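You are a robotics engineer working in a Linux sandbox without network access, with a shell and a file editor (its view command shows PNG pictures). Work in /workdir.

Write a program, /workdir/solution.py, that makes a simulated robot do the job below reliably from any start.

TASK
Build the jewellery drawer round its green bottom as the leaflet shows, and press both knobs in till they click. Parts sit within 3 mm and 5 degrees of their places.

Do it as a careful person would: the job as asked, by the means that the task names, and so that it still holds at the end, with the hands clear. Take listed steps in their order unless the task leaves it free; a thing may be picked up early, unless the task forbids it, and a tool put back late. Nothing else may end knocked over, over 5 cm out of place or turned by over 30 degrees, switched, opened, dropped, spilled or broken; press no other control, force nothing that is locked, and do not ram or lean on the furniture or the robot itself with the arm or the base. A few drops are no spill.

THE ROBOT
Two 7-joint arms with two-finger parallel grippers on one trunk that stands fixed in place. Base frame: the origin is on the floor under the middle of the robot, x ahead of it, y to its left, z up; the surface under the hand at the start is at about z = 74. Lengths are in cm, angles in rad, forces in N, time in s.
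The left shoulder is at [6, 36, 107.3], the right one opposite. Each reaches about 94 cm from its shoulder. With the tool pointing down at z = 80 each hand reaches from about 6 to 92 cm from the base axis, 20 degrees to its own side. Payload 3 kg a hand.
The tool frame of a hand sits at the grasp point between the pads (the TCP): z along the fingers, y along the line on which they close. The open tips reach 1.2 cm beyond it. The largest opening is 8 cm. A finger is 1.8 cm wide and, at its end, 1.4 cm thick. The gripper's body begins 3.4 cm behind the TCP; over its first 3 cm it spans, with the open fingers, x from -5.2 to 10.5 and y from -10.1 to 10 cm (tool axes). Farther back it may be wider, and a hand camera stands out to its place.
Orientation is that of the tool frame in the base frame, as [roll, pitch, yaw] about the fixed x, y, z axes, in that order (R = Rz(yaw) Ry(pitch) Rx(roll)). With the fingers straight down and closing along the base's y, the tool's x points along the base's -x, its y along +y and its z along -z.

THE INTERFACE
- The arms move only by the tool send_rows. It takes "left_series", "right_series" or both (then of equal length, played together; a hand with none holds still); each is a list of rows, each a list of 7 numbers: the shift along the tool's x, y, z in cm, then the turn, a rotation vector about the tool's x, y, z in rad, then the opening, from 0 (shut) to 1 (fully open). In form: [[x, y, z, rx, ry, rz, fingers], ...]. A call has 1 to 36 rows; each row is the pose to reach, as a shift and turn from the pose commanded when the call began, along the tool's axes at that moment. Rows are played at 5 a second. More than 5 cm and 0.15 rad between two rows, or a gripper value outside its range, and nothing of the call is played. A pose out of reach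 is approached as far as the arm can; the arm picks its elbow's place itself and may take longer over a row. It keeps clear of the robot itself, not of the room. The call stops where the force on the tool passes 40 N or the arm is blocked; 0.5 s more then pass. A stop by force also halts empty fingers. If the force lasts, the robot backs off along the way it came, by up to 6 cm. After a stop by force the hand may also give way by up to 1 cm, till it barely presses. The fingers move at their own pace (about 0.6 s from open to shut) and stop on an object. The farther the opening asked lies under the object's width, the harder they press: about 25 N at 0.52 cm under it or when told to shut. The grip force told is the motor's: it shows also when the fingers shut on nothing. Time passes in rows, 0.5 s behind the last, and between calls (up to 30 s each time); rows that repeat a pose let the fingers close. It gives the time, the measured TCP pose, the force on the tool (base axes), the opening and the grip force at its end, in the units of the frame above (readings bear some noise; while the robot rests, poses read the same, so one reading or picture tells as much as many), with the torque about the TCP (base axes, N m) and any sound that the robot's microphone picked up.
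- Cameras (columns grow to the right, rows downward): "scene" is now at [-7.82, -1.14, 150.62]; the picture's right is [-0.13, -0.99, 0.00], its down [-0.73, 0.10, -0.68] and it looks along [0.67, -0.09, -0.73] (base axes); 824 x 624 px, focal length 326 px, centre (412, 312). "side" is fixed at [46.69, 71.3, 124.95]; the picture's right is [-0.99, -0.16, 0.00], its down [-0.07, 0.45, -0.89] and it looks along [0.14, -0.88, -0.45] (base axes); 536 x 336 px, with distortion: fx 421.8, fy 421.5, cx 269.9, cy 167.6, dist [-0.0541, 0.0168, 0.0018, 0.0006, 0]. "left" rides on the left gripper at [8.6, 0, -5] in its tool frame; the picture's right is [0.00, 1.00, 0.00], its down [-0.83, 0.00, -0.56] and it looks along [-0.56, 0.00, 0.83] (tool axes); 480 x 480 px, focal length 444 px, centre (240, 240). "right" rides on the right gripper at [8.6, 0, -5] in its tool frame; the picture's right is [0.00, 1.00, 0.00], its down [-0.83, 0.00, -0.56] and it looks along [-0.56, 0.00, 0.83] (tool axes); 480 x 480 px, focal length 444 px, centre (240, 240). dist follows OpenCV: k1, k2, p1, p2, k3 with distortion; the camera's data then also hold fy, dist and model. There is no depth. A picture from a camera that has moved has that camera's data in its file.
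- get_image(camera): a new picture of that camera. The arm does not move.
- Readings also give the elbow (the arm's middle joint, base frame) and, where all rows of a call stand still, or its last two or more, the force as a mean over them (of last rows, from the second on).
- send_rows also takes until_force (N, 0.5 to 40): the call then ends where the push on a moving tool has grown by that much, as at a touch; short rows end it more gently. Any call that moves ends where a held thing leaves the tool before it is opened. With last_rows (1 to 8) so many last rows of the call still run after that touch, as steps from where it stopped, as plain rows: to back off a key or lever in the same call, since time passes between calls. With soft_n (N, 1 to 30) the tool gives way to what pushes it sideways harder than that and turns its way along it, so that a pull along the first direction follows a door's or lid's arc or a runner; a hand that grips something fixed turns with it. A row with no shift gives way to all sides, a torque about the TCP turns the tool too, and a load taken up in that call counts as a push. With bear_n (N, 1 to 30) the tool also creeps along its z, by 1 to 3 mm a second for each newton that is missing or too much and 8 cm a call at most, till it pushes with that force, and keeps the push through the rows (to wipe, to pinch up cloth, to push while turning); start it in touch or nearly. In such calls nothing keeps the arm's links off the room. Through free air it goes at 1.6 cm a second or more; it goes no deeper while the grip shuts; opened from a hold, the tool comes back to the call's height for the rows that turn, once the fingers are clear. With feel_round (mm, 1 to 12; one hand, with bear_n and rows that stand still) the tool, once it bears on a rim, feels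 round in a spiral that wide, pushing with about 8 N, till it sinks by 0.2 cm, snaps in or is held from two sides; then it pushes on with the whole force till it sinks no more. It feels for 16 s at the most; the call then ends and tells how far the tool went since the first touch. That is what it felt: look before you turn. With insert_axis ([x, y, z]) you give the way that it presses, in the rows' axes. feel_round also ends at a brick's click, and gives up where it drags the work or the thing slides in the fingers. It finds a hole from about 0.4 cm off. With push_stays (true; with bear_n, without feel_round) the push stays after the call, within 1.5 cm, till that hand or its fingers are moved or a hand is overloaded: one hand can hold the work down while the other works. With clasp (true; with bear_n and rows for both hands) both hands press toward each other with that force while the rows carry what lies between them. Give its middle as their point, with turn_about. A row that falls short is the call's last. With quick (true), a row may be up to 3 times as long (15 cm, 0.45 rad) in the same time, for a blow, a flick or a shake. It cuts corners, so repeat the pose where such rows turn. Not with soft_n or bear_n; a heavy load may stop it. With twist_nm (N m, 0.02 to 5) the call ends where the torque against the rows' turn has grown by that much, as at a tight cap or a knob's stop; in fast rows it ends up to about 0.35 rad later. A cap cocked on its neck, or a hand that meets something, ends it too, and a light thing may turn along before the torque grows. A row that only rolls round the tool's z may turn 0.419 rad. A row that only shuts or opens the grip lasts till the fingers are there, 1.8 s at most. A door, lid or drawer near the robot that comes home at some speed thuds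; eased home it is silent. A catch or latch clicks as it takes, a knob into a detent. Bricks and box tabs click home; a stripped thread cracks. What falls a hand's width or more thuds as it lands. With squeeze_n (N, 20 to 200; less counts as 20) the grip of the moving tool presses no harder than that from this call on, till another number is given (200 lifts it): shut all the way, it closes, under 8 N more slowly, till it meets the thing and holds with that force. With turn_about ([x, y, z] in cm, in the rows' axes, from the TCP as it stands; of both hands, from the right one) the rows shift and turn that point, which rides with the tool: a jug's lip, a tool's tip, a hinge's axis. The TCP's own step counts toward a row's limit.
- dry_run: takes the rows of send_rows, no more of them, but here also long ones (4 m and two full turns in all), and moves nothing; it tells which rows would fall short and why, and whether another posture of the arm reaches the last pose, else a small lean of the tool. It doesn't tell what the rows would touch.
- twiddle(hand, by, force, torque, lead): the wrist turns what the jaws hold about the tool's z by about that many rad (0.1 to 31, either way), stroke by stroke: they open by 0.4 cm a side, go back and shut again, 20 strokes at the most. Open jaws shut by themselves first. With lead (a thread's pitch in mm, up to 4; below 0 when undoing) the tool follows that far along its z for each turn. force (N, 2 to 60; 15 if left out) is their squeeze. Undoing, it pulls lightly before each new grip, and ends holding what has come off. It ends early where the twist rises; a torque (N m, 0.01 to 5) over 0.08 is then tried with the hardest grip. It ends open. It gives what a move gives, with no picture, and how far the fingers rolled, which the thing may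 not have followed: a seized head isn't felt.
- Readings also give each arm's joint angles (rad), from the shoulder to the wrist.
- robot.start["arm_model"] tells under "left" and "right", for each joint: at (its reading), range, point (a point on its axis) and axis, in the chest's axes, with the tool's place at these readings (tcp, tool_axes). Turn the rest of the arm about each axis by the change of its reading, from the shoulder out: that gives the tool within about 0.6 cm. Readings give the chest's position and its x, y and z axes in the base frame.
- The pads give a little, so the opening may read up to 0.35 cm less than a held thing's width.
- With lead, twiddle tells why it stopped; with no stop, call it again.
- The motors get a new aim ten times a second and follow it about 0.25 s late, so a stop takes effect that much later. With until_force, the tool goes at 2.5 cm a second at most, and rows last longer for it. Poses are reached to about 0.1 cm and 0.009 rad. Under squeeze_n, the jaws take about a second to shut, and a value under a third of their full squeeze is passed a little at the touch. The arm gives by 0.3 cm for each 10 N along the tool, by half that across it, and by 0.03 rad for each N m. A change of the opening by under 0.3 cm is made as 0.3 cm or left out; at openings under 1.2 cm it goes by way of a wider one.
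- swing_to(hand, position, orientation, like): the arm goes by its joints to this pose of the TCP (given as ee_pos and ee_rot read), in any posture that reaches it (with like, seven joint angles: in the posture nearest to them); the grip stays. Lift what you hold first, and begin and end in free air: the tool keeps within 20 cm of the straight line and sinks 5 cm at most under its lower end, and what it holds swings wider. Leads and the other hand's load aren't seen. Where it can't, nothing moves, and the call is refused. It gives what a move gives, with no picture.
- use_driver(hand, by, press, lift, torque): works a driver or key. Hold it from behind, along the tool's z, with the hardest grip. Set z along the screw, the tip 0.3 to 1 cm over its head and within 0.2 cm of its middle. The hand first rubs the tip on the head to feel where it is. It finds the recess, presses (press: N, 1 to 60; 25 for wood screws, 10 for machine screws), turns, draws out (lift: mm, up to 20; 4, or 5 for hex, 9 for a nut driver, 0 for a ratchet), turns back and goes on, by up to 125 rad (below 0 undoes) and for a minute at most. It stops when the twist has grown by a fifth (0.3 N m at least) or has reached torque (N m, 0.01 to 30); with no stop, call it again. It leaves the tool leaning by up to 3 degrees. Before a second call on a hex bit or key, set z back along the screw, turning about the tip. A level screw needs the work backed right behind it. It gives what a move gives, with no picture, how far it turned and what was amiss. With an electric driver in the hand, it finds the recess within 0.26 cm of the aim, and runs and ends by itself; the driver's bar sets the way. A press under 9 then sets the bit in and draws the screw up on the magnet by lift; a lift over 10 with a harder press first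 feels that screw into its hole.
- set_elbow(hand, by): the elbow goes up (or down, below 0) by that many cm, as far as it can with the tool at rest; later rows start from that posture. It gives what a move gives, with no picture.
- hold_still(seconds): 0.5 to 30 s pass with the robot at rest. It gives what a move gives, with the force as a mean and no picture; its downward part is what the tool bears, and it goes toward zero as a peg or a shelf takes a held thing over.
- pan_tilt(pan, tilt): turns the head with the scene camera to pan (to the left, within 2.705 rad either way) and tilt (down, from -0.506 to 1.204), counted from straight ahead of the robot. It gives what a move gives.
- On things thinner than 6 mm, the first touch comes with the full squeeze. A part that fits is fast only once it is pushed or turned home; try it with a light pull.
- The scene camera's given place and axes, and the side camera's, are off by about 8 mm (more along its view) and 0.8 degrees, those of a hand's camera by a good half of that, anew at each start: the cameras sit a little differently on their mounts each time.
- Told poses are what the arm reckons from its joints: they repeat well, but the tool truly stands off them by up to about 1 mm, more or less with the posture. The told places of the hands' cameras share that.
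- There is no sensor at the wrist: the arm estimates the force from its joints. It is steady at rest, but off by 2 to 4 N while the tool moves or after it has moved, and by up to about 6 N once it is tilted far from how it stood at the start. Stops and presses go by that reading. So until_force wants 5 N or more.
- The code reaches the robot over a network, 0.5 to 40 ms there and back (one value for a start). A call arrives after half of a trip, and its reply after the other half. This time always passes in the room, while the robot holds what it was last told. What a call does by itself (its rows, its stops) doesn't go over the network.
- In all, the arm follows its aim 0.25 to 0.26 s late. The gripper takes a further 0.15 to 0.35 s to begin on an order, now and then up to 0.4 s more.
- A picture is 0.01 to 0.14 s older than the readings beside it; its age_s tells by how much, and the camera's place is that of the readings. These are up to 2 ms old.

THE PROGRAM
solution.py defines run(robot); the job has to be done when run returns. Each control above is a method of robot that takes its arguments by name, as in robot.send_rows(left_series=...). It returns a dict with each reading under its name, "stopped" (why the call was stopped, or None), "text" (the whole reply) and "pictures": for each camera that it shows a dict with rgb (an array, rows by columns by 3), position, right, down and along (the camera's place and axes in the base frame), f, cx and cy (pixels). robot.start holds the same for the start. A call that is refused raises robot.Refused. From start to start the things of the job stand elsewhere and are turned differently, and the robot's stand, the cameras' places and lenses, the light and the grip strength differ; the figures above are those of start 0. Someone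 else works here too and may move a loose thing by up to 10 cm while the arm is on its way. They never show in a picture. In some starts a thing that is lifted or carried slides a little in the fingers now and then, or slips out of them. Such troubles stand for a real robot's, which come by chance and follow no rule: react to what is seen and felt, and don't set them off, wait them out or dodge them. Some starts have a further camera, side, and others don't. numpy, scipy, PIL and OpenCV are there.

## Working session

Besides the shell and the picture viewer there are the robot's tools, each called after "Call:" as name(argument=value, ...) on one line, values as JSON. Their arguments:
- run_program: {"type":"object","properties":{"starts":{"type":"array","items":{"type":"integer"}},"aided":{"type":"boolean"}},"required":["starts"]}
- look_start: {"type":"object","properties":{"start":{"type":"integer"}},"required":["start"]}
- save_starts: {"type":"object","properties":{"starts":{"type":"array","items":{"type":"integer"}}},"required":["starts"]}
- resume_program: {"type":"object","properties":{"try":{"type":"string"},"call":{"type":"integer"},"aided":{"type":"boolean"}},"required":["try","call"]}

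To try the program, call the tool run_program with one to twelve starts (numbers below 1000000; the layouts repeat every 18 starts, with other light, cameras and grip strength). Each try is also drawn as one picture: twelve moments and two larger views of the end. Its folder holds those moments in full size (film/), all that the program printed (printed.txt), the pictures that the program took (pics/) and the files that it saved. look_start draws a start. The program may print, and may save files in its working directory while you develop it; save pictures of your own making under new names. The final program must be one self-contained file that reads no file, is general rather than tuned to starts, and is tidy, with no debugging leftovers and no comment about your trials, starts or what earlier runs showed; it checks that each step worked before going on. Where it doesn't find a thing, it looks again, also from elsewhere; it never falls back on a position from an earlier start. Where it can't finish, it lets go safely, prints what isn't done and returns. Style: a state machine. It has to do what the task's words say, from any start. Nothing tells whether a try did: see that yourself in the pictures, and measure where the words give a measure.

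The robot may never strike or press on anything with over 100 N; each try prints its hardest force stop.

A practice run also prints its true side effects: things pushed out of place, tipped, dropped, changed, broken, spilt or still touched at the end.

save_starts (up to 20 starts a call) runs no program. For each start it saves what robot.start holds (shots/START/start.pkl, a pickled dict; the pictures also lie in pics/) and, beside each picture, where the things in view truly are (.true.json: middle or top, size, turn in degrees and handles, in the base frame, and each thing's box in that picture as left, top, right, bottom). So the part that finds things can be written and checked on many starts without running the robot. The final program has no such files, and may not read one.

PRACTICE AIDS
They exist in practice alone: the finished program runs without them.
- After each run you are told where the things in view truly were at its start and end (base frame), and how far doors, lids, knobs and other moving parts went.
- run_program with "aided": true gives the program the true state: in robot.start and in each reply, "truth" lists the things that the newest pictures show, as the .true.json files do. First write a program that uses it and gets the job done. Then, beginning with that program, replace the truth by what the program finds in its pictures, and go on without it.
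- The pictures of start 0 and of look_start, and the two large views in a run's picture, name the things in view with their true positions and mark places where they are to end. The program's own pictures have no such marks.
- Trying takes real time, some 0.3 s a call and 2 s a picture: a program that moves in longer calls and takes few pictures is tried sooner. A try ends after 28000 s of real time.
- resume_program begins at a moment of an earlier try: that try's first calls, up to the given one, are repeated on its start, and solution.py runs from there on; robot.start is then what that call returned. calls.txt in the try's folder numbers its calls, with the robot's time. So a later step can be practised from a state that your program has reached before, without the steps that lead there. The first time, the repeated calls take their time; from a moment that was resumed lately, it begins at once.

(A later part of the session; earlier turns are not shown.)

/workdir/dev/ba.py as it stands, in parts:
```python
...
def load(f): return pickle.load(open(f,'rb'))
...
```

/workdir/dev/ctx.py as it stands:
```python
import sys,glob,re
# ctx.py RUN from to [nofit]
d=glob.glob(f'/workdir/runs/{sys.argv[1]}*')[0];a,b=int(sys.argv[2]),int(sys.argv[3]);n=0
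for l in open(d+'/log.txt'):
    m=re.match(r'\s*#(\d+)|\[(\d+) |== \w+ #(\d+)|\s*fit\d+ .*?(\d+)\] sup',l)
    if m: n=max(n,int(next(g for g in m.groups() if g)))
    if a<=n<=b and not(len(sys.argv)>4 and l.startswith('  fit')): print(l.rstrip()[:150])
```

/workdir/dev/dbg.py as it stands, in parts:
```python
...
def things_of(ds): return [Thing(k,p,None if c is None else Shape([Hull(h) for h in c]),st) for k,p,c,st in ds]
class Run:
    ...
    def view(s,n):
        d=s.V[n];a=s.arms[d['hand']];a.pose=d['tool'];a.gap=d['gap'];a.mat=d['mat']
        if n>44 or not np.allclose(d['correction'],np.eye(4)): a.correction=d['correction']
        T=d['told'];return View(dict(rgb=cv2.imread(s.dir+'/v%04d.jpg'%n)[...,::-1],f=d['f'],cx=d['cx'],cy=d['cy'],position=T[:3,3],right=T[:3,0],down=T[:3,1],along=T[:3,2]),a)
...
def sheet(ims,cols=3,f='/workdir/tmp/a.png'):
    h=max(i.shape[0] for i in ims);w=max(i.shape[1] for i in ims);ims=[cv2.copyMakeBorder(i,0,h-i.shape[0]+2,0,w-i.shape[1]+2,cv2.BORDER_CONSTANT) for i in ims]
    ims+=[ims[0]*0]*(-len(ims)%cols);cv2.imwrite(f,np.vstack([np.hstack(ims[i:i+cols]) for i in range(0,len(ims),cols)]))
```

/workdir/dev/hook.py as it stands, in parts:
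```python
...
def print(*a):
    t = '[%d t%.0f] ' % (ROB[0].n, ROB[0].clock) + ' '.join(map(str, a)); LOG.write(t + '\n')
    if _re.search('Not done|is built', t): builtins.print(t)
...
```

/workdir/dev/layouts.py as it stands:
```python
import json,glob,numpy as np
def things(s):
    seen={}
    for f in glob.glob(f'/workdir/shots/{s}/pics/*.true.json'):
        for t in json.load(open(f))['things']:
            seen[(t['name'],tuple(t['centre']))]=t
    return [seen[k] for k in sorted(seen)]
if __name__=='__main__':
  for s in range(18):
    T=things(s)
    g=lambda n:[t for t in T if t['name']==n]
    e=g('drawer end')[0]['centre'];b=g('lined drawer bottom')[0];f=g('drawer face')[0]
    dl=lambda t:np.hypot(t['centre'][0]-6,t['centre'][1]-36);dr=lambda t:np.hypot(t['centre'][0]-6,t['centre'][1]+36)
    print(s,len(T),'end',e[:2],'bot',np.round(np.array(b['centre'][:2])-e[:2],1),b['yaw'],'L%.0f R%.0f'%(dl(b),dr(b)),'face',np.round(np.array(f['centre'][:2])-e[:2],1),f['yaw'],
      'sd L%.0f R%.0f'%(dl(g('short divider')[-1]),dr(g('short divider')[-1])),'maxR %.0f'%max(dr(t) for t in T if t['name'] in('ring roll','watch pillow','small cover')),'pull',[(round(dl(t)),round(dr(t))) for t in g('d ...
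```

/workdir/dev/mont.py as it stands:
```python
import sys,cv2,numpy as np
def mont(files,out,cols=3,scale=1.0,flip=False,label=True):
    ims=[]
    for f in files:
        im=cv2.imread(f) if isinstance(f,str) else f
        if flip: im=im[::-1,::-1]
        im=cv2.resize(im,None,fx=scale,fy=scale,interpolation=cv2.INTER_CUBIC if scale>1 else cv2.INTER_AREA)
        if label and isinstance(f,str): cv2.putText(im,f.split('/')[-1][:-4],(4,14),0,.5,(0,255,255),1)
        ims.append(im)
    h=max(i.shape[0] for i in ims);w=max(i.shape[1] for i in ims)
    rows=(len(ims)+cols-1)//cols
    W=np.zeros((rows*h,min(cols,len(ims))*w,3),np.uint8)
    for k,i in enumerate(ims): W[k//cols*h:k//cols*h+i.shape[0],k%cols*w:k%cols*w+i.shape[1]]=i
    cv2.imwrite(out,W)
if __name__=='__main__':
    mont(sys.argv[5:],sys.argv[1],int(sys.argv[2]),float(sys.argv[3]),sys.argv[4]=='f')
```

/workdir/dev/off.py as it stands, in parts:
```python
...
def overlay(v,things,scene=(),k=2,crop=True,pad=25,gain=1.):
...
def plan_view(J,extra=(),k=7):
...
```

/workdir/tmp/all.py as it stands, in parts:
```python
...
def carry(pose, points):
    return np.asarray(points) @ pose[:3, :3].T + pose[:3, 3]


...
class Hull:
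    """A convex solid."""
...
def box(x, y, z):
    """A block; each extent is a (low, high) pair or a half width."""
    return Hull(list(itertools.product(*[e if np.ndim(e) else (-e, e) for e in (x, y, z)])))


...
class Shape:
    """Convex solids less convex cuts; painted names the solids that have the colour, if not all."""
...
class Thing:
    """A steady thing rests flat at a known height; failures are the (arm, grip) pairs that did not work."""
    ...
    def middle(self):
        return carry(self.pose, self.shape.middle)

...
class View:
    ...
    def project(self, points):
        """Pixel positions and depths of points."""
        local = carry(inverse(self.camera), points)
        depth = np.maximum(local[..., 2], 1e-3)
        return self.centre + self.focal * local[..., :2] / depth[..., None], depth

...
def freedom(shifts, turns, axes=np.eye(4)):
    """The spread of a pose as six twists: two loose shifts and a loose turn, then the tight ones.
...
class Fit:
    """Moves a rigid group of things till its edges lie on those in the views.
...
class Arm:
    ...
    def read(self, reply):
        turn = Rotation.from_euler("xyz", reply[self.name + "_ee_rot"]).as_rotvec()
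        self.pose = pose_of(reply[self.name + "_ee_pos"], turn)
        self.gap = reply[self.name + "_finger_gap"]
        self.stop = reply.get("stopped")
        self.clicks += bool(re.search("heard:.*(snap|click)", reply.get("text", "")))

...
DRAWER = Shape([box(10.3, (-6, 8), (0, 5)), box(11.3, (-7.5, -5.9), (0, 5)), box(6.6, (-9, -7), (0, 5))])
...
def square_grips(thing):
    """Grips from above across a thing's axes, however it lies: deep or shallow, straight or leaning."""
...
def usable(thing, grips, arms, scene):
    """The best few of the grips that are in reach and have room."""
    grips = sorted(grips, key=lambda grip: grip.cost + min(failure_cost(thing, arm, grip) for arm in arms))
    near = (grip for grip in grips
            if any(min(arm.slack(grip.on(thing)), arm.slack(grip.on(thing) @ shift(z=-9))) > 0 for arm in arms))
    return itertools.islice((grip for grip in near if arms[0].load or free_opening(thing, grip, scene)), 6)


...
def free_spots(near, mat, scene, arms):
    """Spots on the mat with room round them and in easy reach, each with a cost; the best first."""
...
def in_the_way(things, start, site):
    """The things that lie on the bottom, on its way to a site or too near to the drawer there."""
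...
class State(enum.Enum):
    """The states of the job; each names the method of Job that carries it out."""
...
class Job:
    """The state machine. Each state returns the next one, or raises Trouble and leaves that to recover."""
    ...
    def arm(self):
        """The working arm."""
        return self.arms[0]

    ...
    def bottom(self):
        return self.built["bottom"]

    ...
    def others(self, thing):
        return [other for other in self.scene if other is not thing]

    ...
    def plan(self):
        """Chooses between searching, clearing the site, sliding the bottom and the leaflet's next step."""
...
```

View /workdir/tmp/a.png

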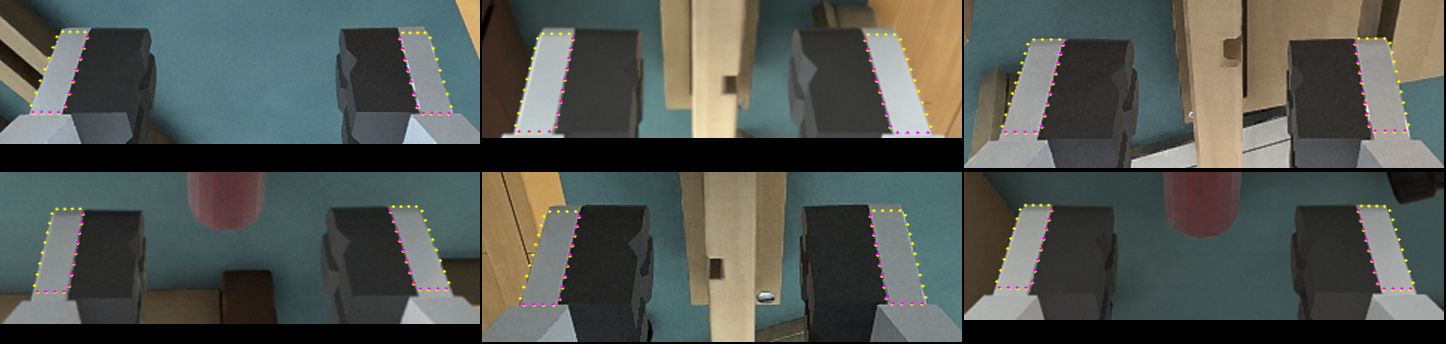

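```bash
cd /workdir && cat > tmp/c2.py <<'E'
exec(open('/workdir/tmp/c1.py').read())
def tips(view,gap,top=1.1,a=.93,b=1.43):
    plates=[box((0.87,0.9),(s*(gap/2+lo),s*(gap/2+hi)),(-0.48,top)) for s in(-1,1) for lo,hi in((a,b),)]
    t=view.fingers=view.load=Thing('tips',view.tool,Shape(plates,colour='white'))
    f=Fit([t],[view],freedom((.3,.35,.1),(1e-5,1e-5,.002),view.camera))
    return f,t
ims=[];D=[]
for r in ['017_start%d'%s for s in (0,24,29)]+['018_start%d'%s for s in (37,38,39,40,41,43,44,45)]:
    R=Run(r)
    for h in ('left','right'):
        ns=[n for n,d in R.V.items() if d['hand']==h and n>46 and d['state']=='pick' and 2.3<d['gap']<5.2]
        out=[]
        for n in ns[:3]:
            v=R.view(n);v.hues
            f,t=tips(v,v.arm.gap);p=np.array([[.9,0,1.1]])
            d=(v.project(carry(t.pose,p))[0]-v.project(carry(v.tool,p))[0])[0]
            out.append('%.2f %s'%(f.support,d.round(1)))
            if f.support>.5 and abs(d).max()<12:D.append(np.r_[d,f.amounts[3]*.1])
        if ns and r[-2:] in('24','38','40','41','43'): ims.append(overlay(v,[t],crop=480))
        if ns: print(r[9:],h[0],*out)
print(np.mean(D,0),np.std(D,0));sheet(ims)
E
python3 tmp/c2.py
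```

```text
0 l 0.75 [-1.2  3.2] 0.79 [-1.2  3. ]
0 r 0.73 [-3.1  3.9] 0.74 [-1.2  3.1] 0.79 [-3.2  2.8]
24 l 0.76 [ 3.  -7.9] 0.78 [ 3.2 -7.4] 0.76 [ 4.  -8.7]
24 r 0.76 [0.1 0.1] 0.80 [-0.3  1.5] 0.75 [-0.1  1.4]
29 l 0.77 [-0.4  6. ] 0.81 [-0.1  6.3] 0.77 [-1.1  4.5]
29 r 0.74 [ 0.1 -0.6] 0.82 [ 0.1 -0.2] 0.78 [-0.4 -0.5]
37 l 0.76 [0.4 4.7] 0.77 [-0.4  6.2] 0.79 [-0.2  5.7]
37 r 0.77 [0.9 0.1] 0.74 [1.  2.5] 0.75 [2.1 1.7]
38 l 0.78 [-0.8  5.7] 0.77 [-0.8  4.3] 0.77 [-0.7  4.7]
38 r 0.77 [0.3 3.7]
39 l 0.77 [2.1 5.9]
39 r 0.78 [-2.2 -0.4] 0.75 [-1.7  0.2] 0.75 [-1.5 -1.5]
40 l 0.78 [1.2 2.9] 0.78 [1.7 3.3] 0.78 [1.2 4.4]
40 r 0.64 [ -4.  -26.5] 0.65 [ -2.9 -26.8] 0.62 [ -1.9 -27. ]
41 l 0.96 [ 0.1 -0.1]
43 l 0.67 [ 0.2 -4. ] 0.94 [-0.8  2. ] 0.94 [-0.3  2.4]
43 r 0.79 [-1.3  2. ] 0.79 [-3.   3.2] 0.76 [-1.2  2.9]
44 l 0.76 [1.7 4. ] 0.77 [1.3 4.6] 0.75 [-0.   4.1]
44 r 0.79 [-1.7  3.7] 0.75 [-2.3  4.4] 0.77 [-0.2  4. ]
45 l 0.77 [2.8 7.2] 0.79 [3.2 7. ] 0.81 [3.3 5.4]
45 r 0.76 [-2.9 -7.6] 0.74 [-2.3 -8.3] 0.79 [-2.8 -7.5]
[-0.105  1.772 -0.085] [1.763 4.135 0.042]
```

View /workdir/tmp/a.png

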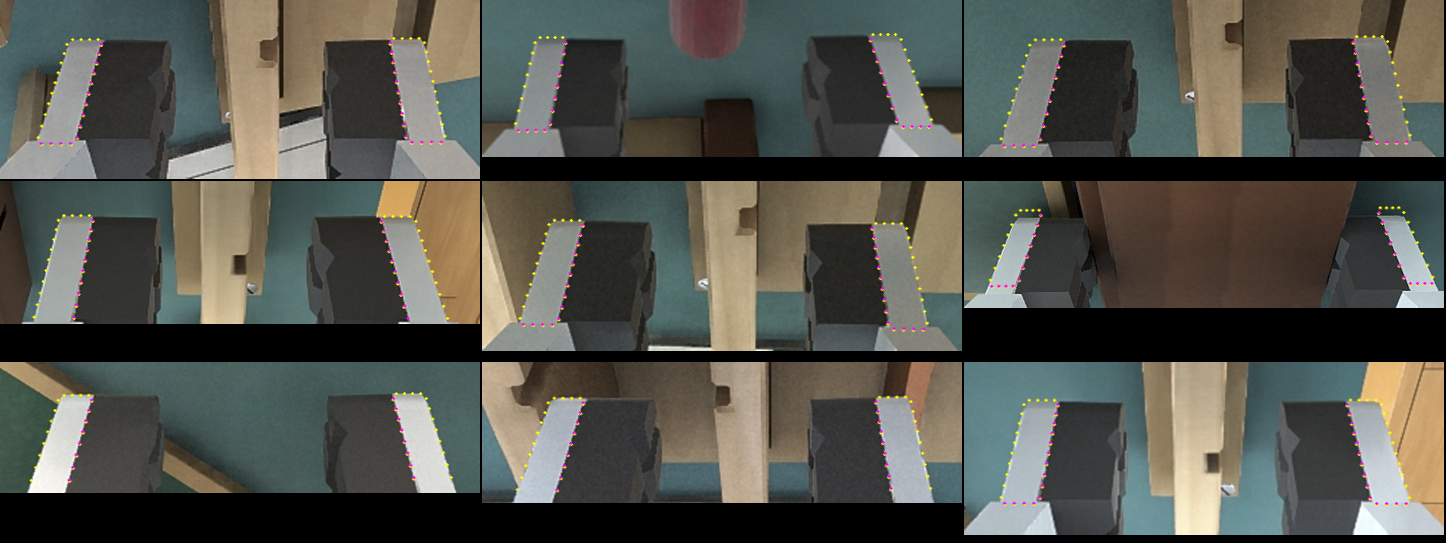

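```bash
cd /workdir && cat >> dev/dbg.py <<'E'
class Rb:
    class Refused(Exception): pass
    def dry_run(s,**k): return {'text':'ok'}
def job_at(R,n):
    d=R.S[n];r=Rb();r.start=pickle.load(open('/workdir/shots/0/start.pkl','rb'));J=Job(r)
    for a,v in zip(J.arms,d['arms']): vars(a).update(v);a.robot=r;a.load=None
    J.fixed,J.loose=things_of(d['fixed']),things_of(d['loose']);J.built=dict(zip(d['built'],things_of(d['built'].values())))
    J.mat=Hull(d['mat']);vars(J).update(d['plain']);J.missing=[J.loose[i] if i>=0 else J.bottom for i in d['missing']];J.pending=[State(p) for p in d['pending']]
    return J
E
cat > tmp/v.py <<'E'
exec(open('/workdir/dev/dbg.py').read())
R=Run('018_start41');print(list(R.S))
J=job_at(R,108);J.travel=lambda *a:None
try: J.plan()
except Trouble as e: print(e)
print(J.site[:2,3],J.bottom.pose[:2,3],J.approved,[(t.kind,t.middle.round(1)) for t in in_the_way(J.loose,J.bottom.pose,J.site)])
f=[t for t in J.loose if t.kind=='face'][0]
G=list(square_grips(f));print(len(G),len(list(usable(f,G,J.arms,J.others(f)))))
crowd=J.others(f)+[Thing('drawer',p,DRAWER) for p in (J.site,J.bottom.pose)]
sp=free_spots(f.middle,J.mat,crowd,J.arms);print([(round(c,1),s[:2].tolist()) for c,s in sp])
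cv2.imwrite('tmp/a.png',plan_view(J,[Thing('d',J.site,DRAWER)]))
E
tail -3 dev/off.py; python3 tmp/v.py
```

```text
    cv2.polylines(im,[cv2.convexHull(f(J.mat.corners))],True,(0,160,0),1)
    for y in(36,-36): cv2.circle(im,tuple(f(np.array([[6,y]]))[0].tolist()),int(80*k),(255,200,200),1)
    return im
[46, 71, 84, 102, 108, 154, 160, 166, 212, 218, 224, 270, 276, 282, 328, 334, 340]
[54.026  5.339] [54.026  6.339] set() [('face', array([46.6,  6. , 76.5]))]
324 6
[(np.float64(-1.0), [60.0, -9.0]), (np.float64(-0.7), [48.0, -9.0]), (np.float64(-0.7), [63.0, -9.0]), (np.float64(-0.4), [42.0, 18.0]), (np.float64(-0.1), [57.0, -12.0]), (np.float64(-0.0), [66.0, 9.0]), (np.float64(0.3), [60.0, -12.0]), (np.float64(0.4), [63.0, -12.0]), (np.float64(0.5), [48.0, -24.0]), (np.float64(0.5), [66.0, 6.0]), (np.float64(0.5), [42.0, 33.0]), (np.float64(0.6), [66.0, -9.0]), (np.float64(0.6), [48.0, -27.0]), (np.float64(0.6), [51.0, -27.0]), (np.float64(0.7), [69.0, -27.0]), (np.float64(0.8), [66.0, -12.0]), (np.float64(1.0), [66.0, -6.0]), (np.float64(1.0), [48.0, -21.0]), (np.float64(1.1), [69.0, -15.0]), (np.float64(1.2), [51.0, -24.0]), (np.float64(1.2), [66.0, 3.0]), (np.float64(1.4), [45.0, 30.0]), (np.float64(1.4), [69.0, 9.0]), (np.float64(1.5), [66.0, -27.0]), (np.float64(1.5), [69.0, -12.0]), (np.float64(1.5), [66.0, -3.0]), (np.float64(1.6), [69.0, -9.0]), (np.float64(2.0), [69.0, 6.0]), (np.float64(2.0), [45.0, 33.0]), (np.float64(2.1), [66.0, 0.0]), (np.float64(2.1), [69.0, -6.0]), (np.float64(2.2), [42.0, 30.0]), (np.float64(2.3), [63.0, -27.0]), (np.float64(2.3), [72.0, -27.0]), (np.float64(2.6), [69.0, 3.0]), (np.float64(2.6), [69.0, -3.0]), (np.float64(3.3), [69.0, 0.0]), (np.float64(3.3), [42.0, 27.0]), (np.float64(3.7), [78.0, 33.0]), (np.float64(4.2), [75.0, -27.0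])]
```

View /workdir/tmp/a.png

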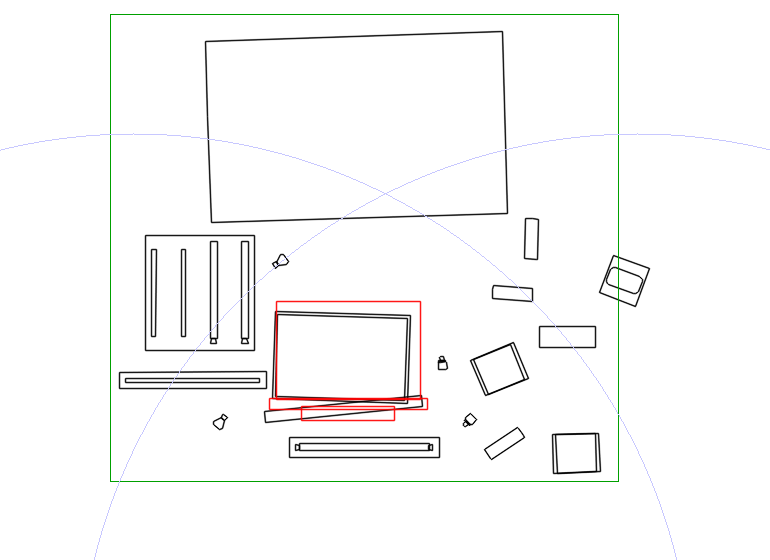

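```bash
cd /workdir && python3 dev/ctx.py 018_start44 396 440 nofit | cut -c1-110 | grep -v " n[23]  p"; python3 dev/ctx.py 018_start45 590 625 | cut -c1-110; grep -n "FLAW.*roll" runs/01[78]*/log.txt | sed 's/runs.//; s/.log.txt:[0-9]*: *FLAW//; s/proud.*//'
```

```text
== lower #400
  #401 t523 r n6 until=7 p[66.08  5.01 81.26] F[ 1. -1.  2.] gap1.73
  #402 t525 r n6 until=7 p[66.1  5.1 80.4] F[0. 0. 0.] gap1.73
  #403 t527 r n6 until=7 p[66.17  5.18 79.64] F[1. 1. 3.] gap1.73
  #404 t528 r n6 until=7 p[66.13  5.19 79.53] F[ 1. -0.  0.] gap1.73 stopped in row 4: TOUCH
[405 t528] the roll is caught 2.40 cm over its seat
  #406 t530 r n7  p[66.07  5.16 82.41] F[ 2. -1. -1.] gap1.73
== align #406
== lower #412
  #413 t537 r n6 until=7 p[66.13  4.96 81.24] F[ 0. -1.  0.] gap1.73
  #414 t538 r n6 until=7 p[66.11  5.11 80.32] F[ 1. -1.  1.] gap1.73
  #415 t540 r n6 until=7 p[66.22  5.2  79.6 ] F[-1. -2.  6.] gap1.73
  #416 t542 r n6 until=7 p[66.19  5.24 79.6 ] F[ 1. -1.  2.] gap1.73 stopped in row 4: TOUCH
[417 t542] the roll is caught 2.47 cm over its seat
  #418 t544 r n7  p[66.13  5.17 82.29] F[ 1. -1. -1.] gap1.73
== align #418
== lower #421
  #422 t548 r n6 until=7 p[66.07  4.86 81.07] F[ 1. -0.  0.] gap1.73
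  #423 t549 r n6 until=7 p[66.1   5.1  80.17] F[ 1. -1.  0.] gap1.73
  #424 t551 r n6 until=7 p[66.17  5.11 79.57] F[-1. -2.  6.] gap1.73
  #425 t552 r n6 until=7 p[66.13  5.12 79.38] F[-0.  1.  0.] gap1.73 stopped in row 4: TOUCH
[426 t552] the roll is caught 2.25 cm over its seat
  #427 t554 r n8  p[66.17  5.04 82.41] F[ 0. -2. -1.] gap1.73
== align #427
== lower #434
  #435 t562 r n6 until=7 p[66.15  5.07 81.16] F[ 0. -1.  1.] gap1.73
  #436 t564 r n6 until=7 p[66.11  5.25 80.28] F[ 1. -0.  0.] gap1.73
  #437 t566 r n6 until=7 p[66.15  5.28 79.4 ] F[ 0. -1.  1.] gap1.73
  #438 t567 r n6 until=7 p[66.13  5.26 78.55] F[ 1. -1.  1.] gap1.73
== let_go #439
  #440 t570 r n6  p[66.12  5.26 78.55] F[ 0. -1.  1.] gap2.30
  #590 t737 l n8  p[ 59.24 -15.44  94.48] F[1. 0. 1.] gap7.97
  fit557 14 [589, 591] sup 0.68/0.65 n 3807 [0.01 0.03 0.  ] [-0.     0.     0.004]
  fit558 face [589, 591] sup 0.72/0.64 n 542 [-0.01 -0.03 -0.03] [0.    0.    0.002]
  fit559 left side [589, 591] sup 0.72/0.60 n 382 [ 0.02  0.02 -0.02] [-0.    -0.     0.006]
  fit560 right side [589, 591] sup 0.75/0.60 n 392 [ 0.01 -0.   -0.01] [0.    0.    0.003]
  fit561 end [589, 591] sup 0.86/0.81 n 435 [ 0.01  0.   -0.02] [ 0.     0.    -0.003]
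  fit562 roll [589, 591] sup 0.68/0.43 n 144 [-0.    0.01  0.01] [-0.     0.    -0.008]
  fit563 roll [589, 591] sup 0.67/0.49 n 128 [0.01 0.02 0.  ] [-0.    -0.    -0.001]
  fit564 roll [589, 591] sup 0.73/0.53 n 130 [-0.04  0.02  0.01] [-0. -0. -0.]
  fit565 pillow [589, 591] sup 0.56/0.51 n 314 [-0.06  0.   -0.01] [ 0.     0.    -0.001]
  fit566 cover [589, 591] sup 0.77/0.75 n 399 [-0.01  0.03 -0.04] [-0.  0.  0.]
  fit567 cover [589, 591] sup 0.82/0.75 n 274 [ 0.02  0.01 -0.  ] [-0.    -0.     0.004]
  fit568 cover [589, 591] sup 0.82/0.75 n 271 [-0.    0.   -0.01] [-0.01  -0.006 -0.   ]
  fit569 cover [589, 591] sup 0.82/0.86 n 270 [ 0. -0.  0.] [-0.001 -0.003 -0.   ]
  fit570 cover [589, 591] sup 0.82/0.75 n 271 [-0. -0. -0.] [ 0.  0. -0.]
  fit571 cover [589, 591] sup 0.82/0.75 n 271 [-0.  0. -0.] [ 0.  0. -0.]
  FLAW back cover: off [-0.01  0.02 -0.  ] turned 0.004 support 0.82 free 0.82 rise 0.05 proud None
== plan #591
== pick #592 ('knob', 'right', None, 'lean 0.40', 'width 1.3 open 2.7', '')
  #593 t746 l n34  p[ 51.81  49.94 106.47] F[ 1. -2.  1.] gap7.97
  #594 t748 r n9  p[ 57.56 -41.56  83.7 ] F[ 0. -1.  2.] gap7.98
  fit572 knob [595] sup 0.82/0.79 n 104 [-0.2  -0.1   0.04] [-0.     0.     0.003]
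  #596 t750 r n8  p[ 59.37 -40.63  78.28] F[-0. -0.  1.] gap2.70
  fit573 knob [595, 597] sup 0.66/0.64 n 195 [ 0.18  0.09 -0.14] [ 0.    -0.     0.003]
  #598 t751 r n3  p[ 59.9  -40.42  77.35] F[ 1. -1.  2.] gap2.70
  #599 t752 r n2  p[ 60.01 -40.36  77.31] F[ 1. -0.  2.] gap2.70
  #600 t754 r n9 until=8 p[ 60.72 -40.03  75.5 ] F[-2. -1.  5.] gap2.72
  #601 t757 r n6 squee=60 p[ 60.72 -40.01  75.5 ] F[-0. -0.  7.] gap1.25
  fit574 knob [602] sup 0.55/0.26 n 63 [-0.15 -0.13 -0.13] [ 0. -0.  0.]
  fit575 knob [602] sup 0.55/0.30 n 68 [-0.03 -0.03 -0.1 ] [ 0.02 -0.04  0.  ]
  fit576 knob [602] sup 0.57/0.31 n 68 [-0.01 -0.01  0.  ] [ 0.001 -0.002  0.   ]
  #603 t758 r n4  p[ 60.76 -40.    76.54] F[ 0. -1.  1.] gap1.25
== approach #603
  #604 t760 r n5  p[ 60.71 -40.    82.54] F[0. 1. 0.] gap1.25
  #605 t762 r n12  p[ 52.43 -43.19  82.62] F[ 2. -0. -3.] gap1.25
  #606 t764 r n3  p[ 52.43 -43.17  81.92] F[ 2. -1. -2.] gap1.25
  fit577 knob [607] sup 0.66/0.41 n 69 [-0.01 -0.01  0.  ] [-0.  0. -0.]
  fit578 knob [607] sup 0.78/0.47 n 63 [-0.03 -0.03  0.14] [-0.028  0.049 -0.   ]
  fit579 knob [607] sup 0.79/0.48 n 65 [-0.03 -0.03  0.18] [-0.028  0.049 -0.   ]
  fit580 knob [607] sup 0.84/0.46 n 61 [-0.13 -0.07 -0.74] [-0.026  0.045 -0.   ]
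[607 t764] the knob has moved 0.78 cm in the fingers
  fit581 stand [607] sup 0.79/0.62 n 32 [-0.11 -0.11 -0.02] [ 0. -0.  0.]
== align #607
  #608 t766 r n7  p[ 52.39 -43.29  78.6 ] F[ 1. -0. -2.] gap1.25
  fit582 knob [609] sup 0.80/0.46 n 65 [ 0.01  0.03 -0.  ] [-0.001  0.    -0.   ]
  fit583 knob [609] sup 0.84/0.46 n 57 [0.   0.02 0.02] [-0.012  0.02  -0.   ]
  fit584 knob [609] sup 0.85/0.46 n 57 [0.   0.02 0.02] [-0.011  0.019 -0.   ]
  fit585 knob [609] sup 0.84/0.45 n 57 [0.   0.02 0.02] [-0.011  0.019 -0.   ]
  fit586 stand [607, 609] sup 0.80/0.73 n 72 [-0.01 -0.01 -0.04] [0. 0. 0.]
  #610 t766 r n2  p[ 52.39 -43.28  78.08] F[ 1.  0. -2.] gap1.25
== lower #610
  #611 t768 r n6 until=7 p[ 52.36 -43.29  77.3 ] F[ 2.  0. -2.] gap1.25
== let_go #611
  #612 t770 r n6  p[ 52.36 -43.29  77.31] F[ 2.  0. -2.] gap1.83
  #613 t772 r n6  p[ 52.39 -43.25  80.5 ] F[ 2.  1. -2.] gap1.83
== plan #613
== pick #614 ('knob', 'right', 'front knob', 'lean 0.00', 'width 1.3 open 2.7', '')
  #615 t773 r n3  p[ 52.36 -43.29  83.68] F[ 2.  0. -4.] gap1.83
  #616 t777 r n18  p[ 51.85 -43.65  85.63] F[ 0.  1. -0.] gap7.99   FLIP [1.145, 0.559, -1.222, 2.454, 0.894, 
  fit587 knob [617] sup 0.11/0.03 n 96 [-0.04  0.18 -0.  ] [-0.   -0.   -0.01]
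[617 t777] pick: the knob is not where it was
== plan #617
== search #617
  #621 t780 r n7  p[ 53.02 -46.18 101.12] F[ 0.  0. -1.] gap7.99   FLIP [0.859, 0.374, -1.311, 2.039, 0.627, 1
  #623 t781 r n6  p[ 47.06 -35.67  99.64] F[-0.  0. -1.] gap7.99   FLIP [1.892, 0.728, -1.977, 2.519, 0.801, 1
  #625 t785 r n16  p[ 40.59 -50.2   97.88] F[0. 0. 0.] gap7.99   FLIP [2.063, 0.522, -2.431, 2.742, 0.515, 0.8
017_start0 back roll: off [-0.04 -0.02  0.  ] turned -0.011 support 0.62 free 0.64 rise 0.15 
017_start0 middle roll: off [-0.03 -0.02  0.  ] turned -0.004 support 0.64 free 0.64 rise 0.09 
017_start0 front roll: off [ 0.03 -0.09  0.  ] turned -0.015 support 0.67 free 0.60 rise 0.06 
017_start24 back roll: off [-0.02 -0.05  0.  ] turned -0.000 support 0.67 free 0.76 rise 0.26 
017_start24 middle roll: off [-0.06 -0.02  0.  ] turned 0.009 support 0.59 free 0.70 rise 0.50 
017_start24 front roll: off [-0.04  0.03 -0.  ] turned 0.017 support 0.46 free 0.53 rise 0.02 
017_start29 back roll: off [-0.07 -0.01  0.  ] turned 0.001 support 0.69 free 0.74 rise 0.17 
017_start29 middle roll: off [0. 0. 0.] turned 0.004 support 0.71 free 0.76 rise 0.15 
017_start29 front roll: off [ 0.05 -0.12 -0.  ] turned -0.001 support 0.63 free 0.66 rise 0.23 
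018_start37 back roll: off [-0.08  0.02  0.  ] turned -0.007 support 0.72 free 0.70 rise 0.26 
018_start37 middle roll: off [-0.04  0.03  0.  ] turned 0.002 support 0.70 free 0.75 rise 0.29 
018_start37 front roll: off [-0.1   0.06  0.  ] turned 0.004 support 0.62 free 0.64 rise 0.16 
018_start39 back roll: off [-0.02 -0.07  0.  ] turned -0.013 support 0.65 free 0.65 rise 0.24 
018_start39 middle roll: off [-0.04 -0.12  0.  ] turned -0.003 support 0.68 free 0.75 rise 0.24 
018_start39 front roll: off [ 0.06 -0.03  0.  ] turned 0.001 support 0.76 free 0.77 rise 0.04 
018_start40 back roll: off [ 0.   -0.05  0.  ] turned -0.010 support 0.71 free 0.75 rise 0.22 
018_start40 middle roll: off [ 0.02 -0.02 -0.  ] turned -0.004 support 0.69 free 0.78 rise 0.20 
018_start40 front roll: off [ 0.09 -0.   -0.  ] turned -0.001 support 0.55 free 0.57 rise 0.03 
018_start43 back roll: off [-0.02 -0.04 -0.  ] turned -0.009 support 0.77 free 0.82 rise 0.18 
018_start43 middle roll: off [-0.01 -0.29  0.  ] turned -0.008 support 0.74 free 0.75 rise 0.28 
018_start44 back roll: off [-0.12 -0.02  0.  ] turned 0.006 support 0.65 free 0.71 rise 0.21 
018_start44 middle roll: off [0.1  0.04 0.  ] turned 0.002 support 0.76 free 0.78 rise 0.15 
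018_start44 front roll: off [ 0.03 -0.06  0.  ] turned 0.005 support 0.61 free 0.67 rise 0.21 
018_start45 back roll: off [-0.03 -0.03 -0.  ] turned -0.004 support 0.71 free 0.70 rise 0.19 
018_start45 middle roll: off [-0.02 -0.07  0.  ] turned -0.005 support 0.68 free 0.73 rise 0.20 
018_start45 front roll: off [ 0.01 -0.01 -0.  ] turned 0.003 support 0.59 free 0.68 rise 0.13 
```

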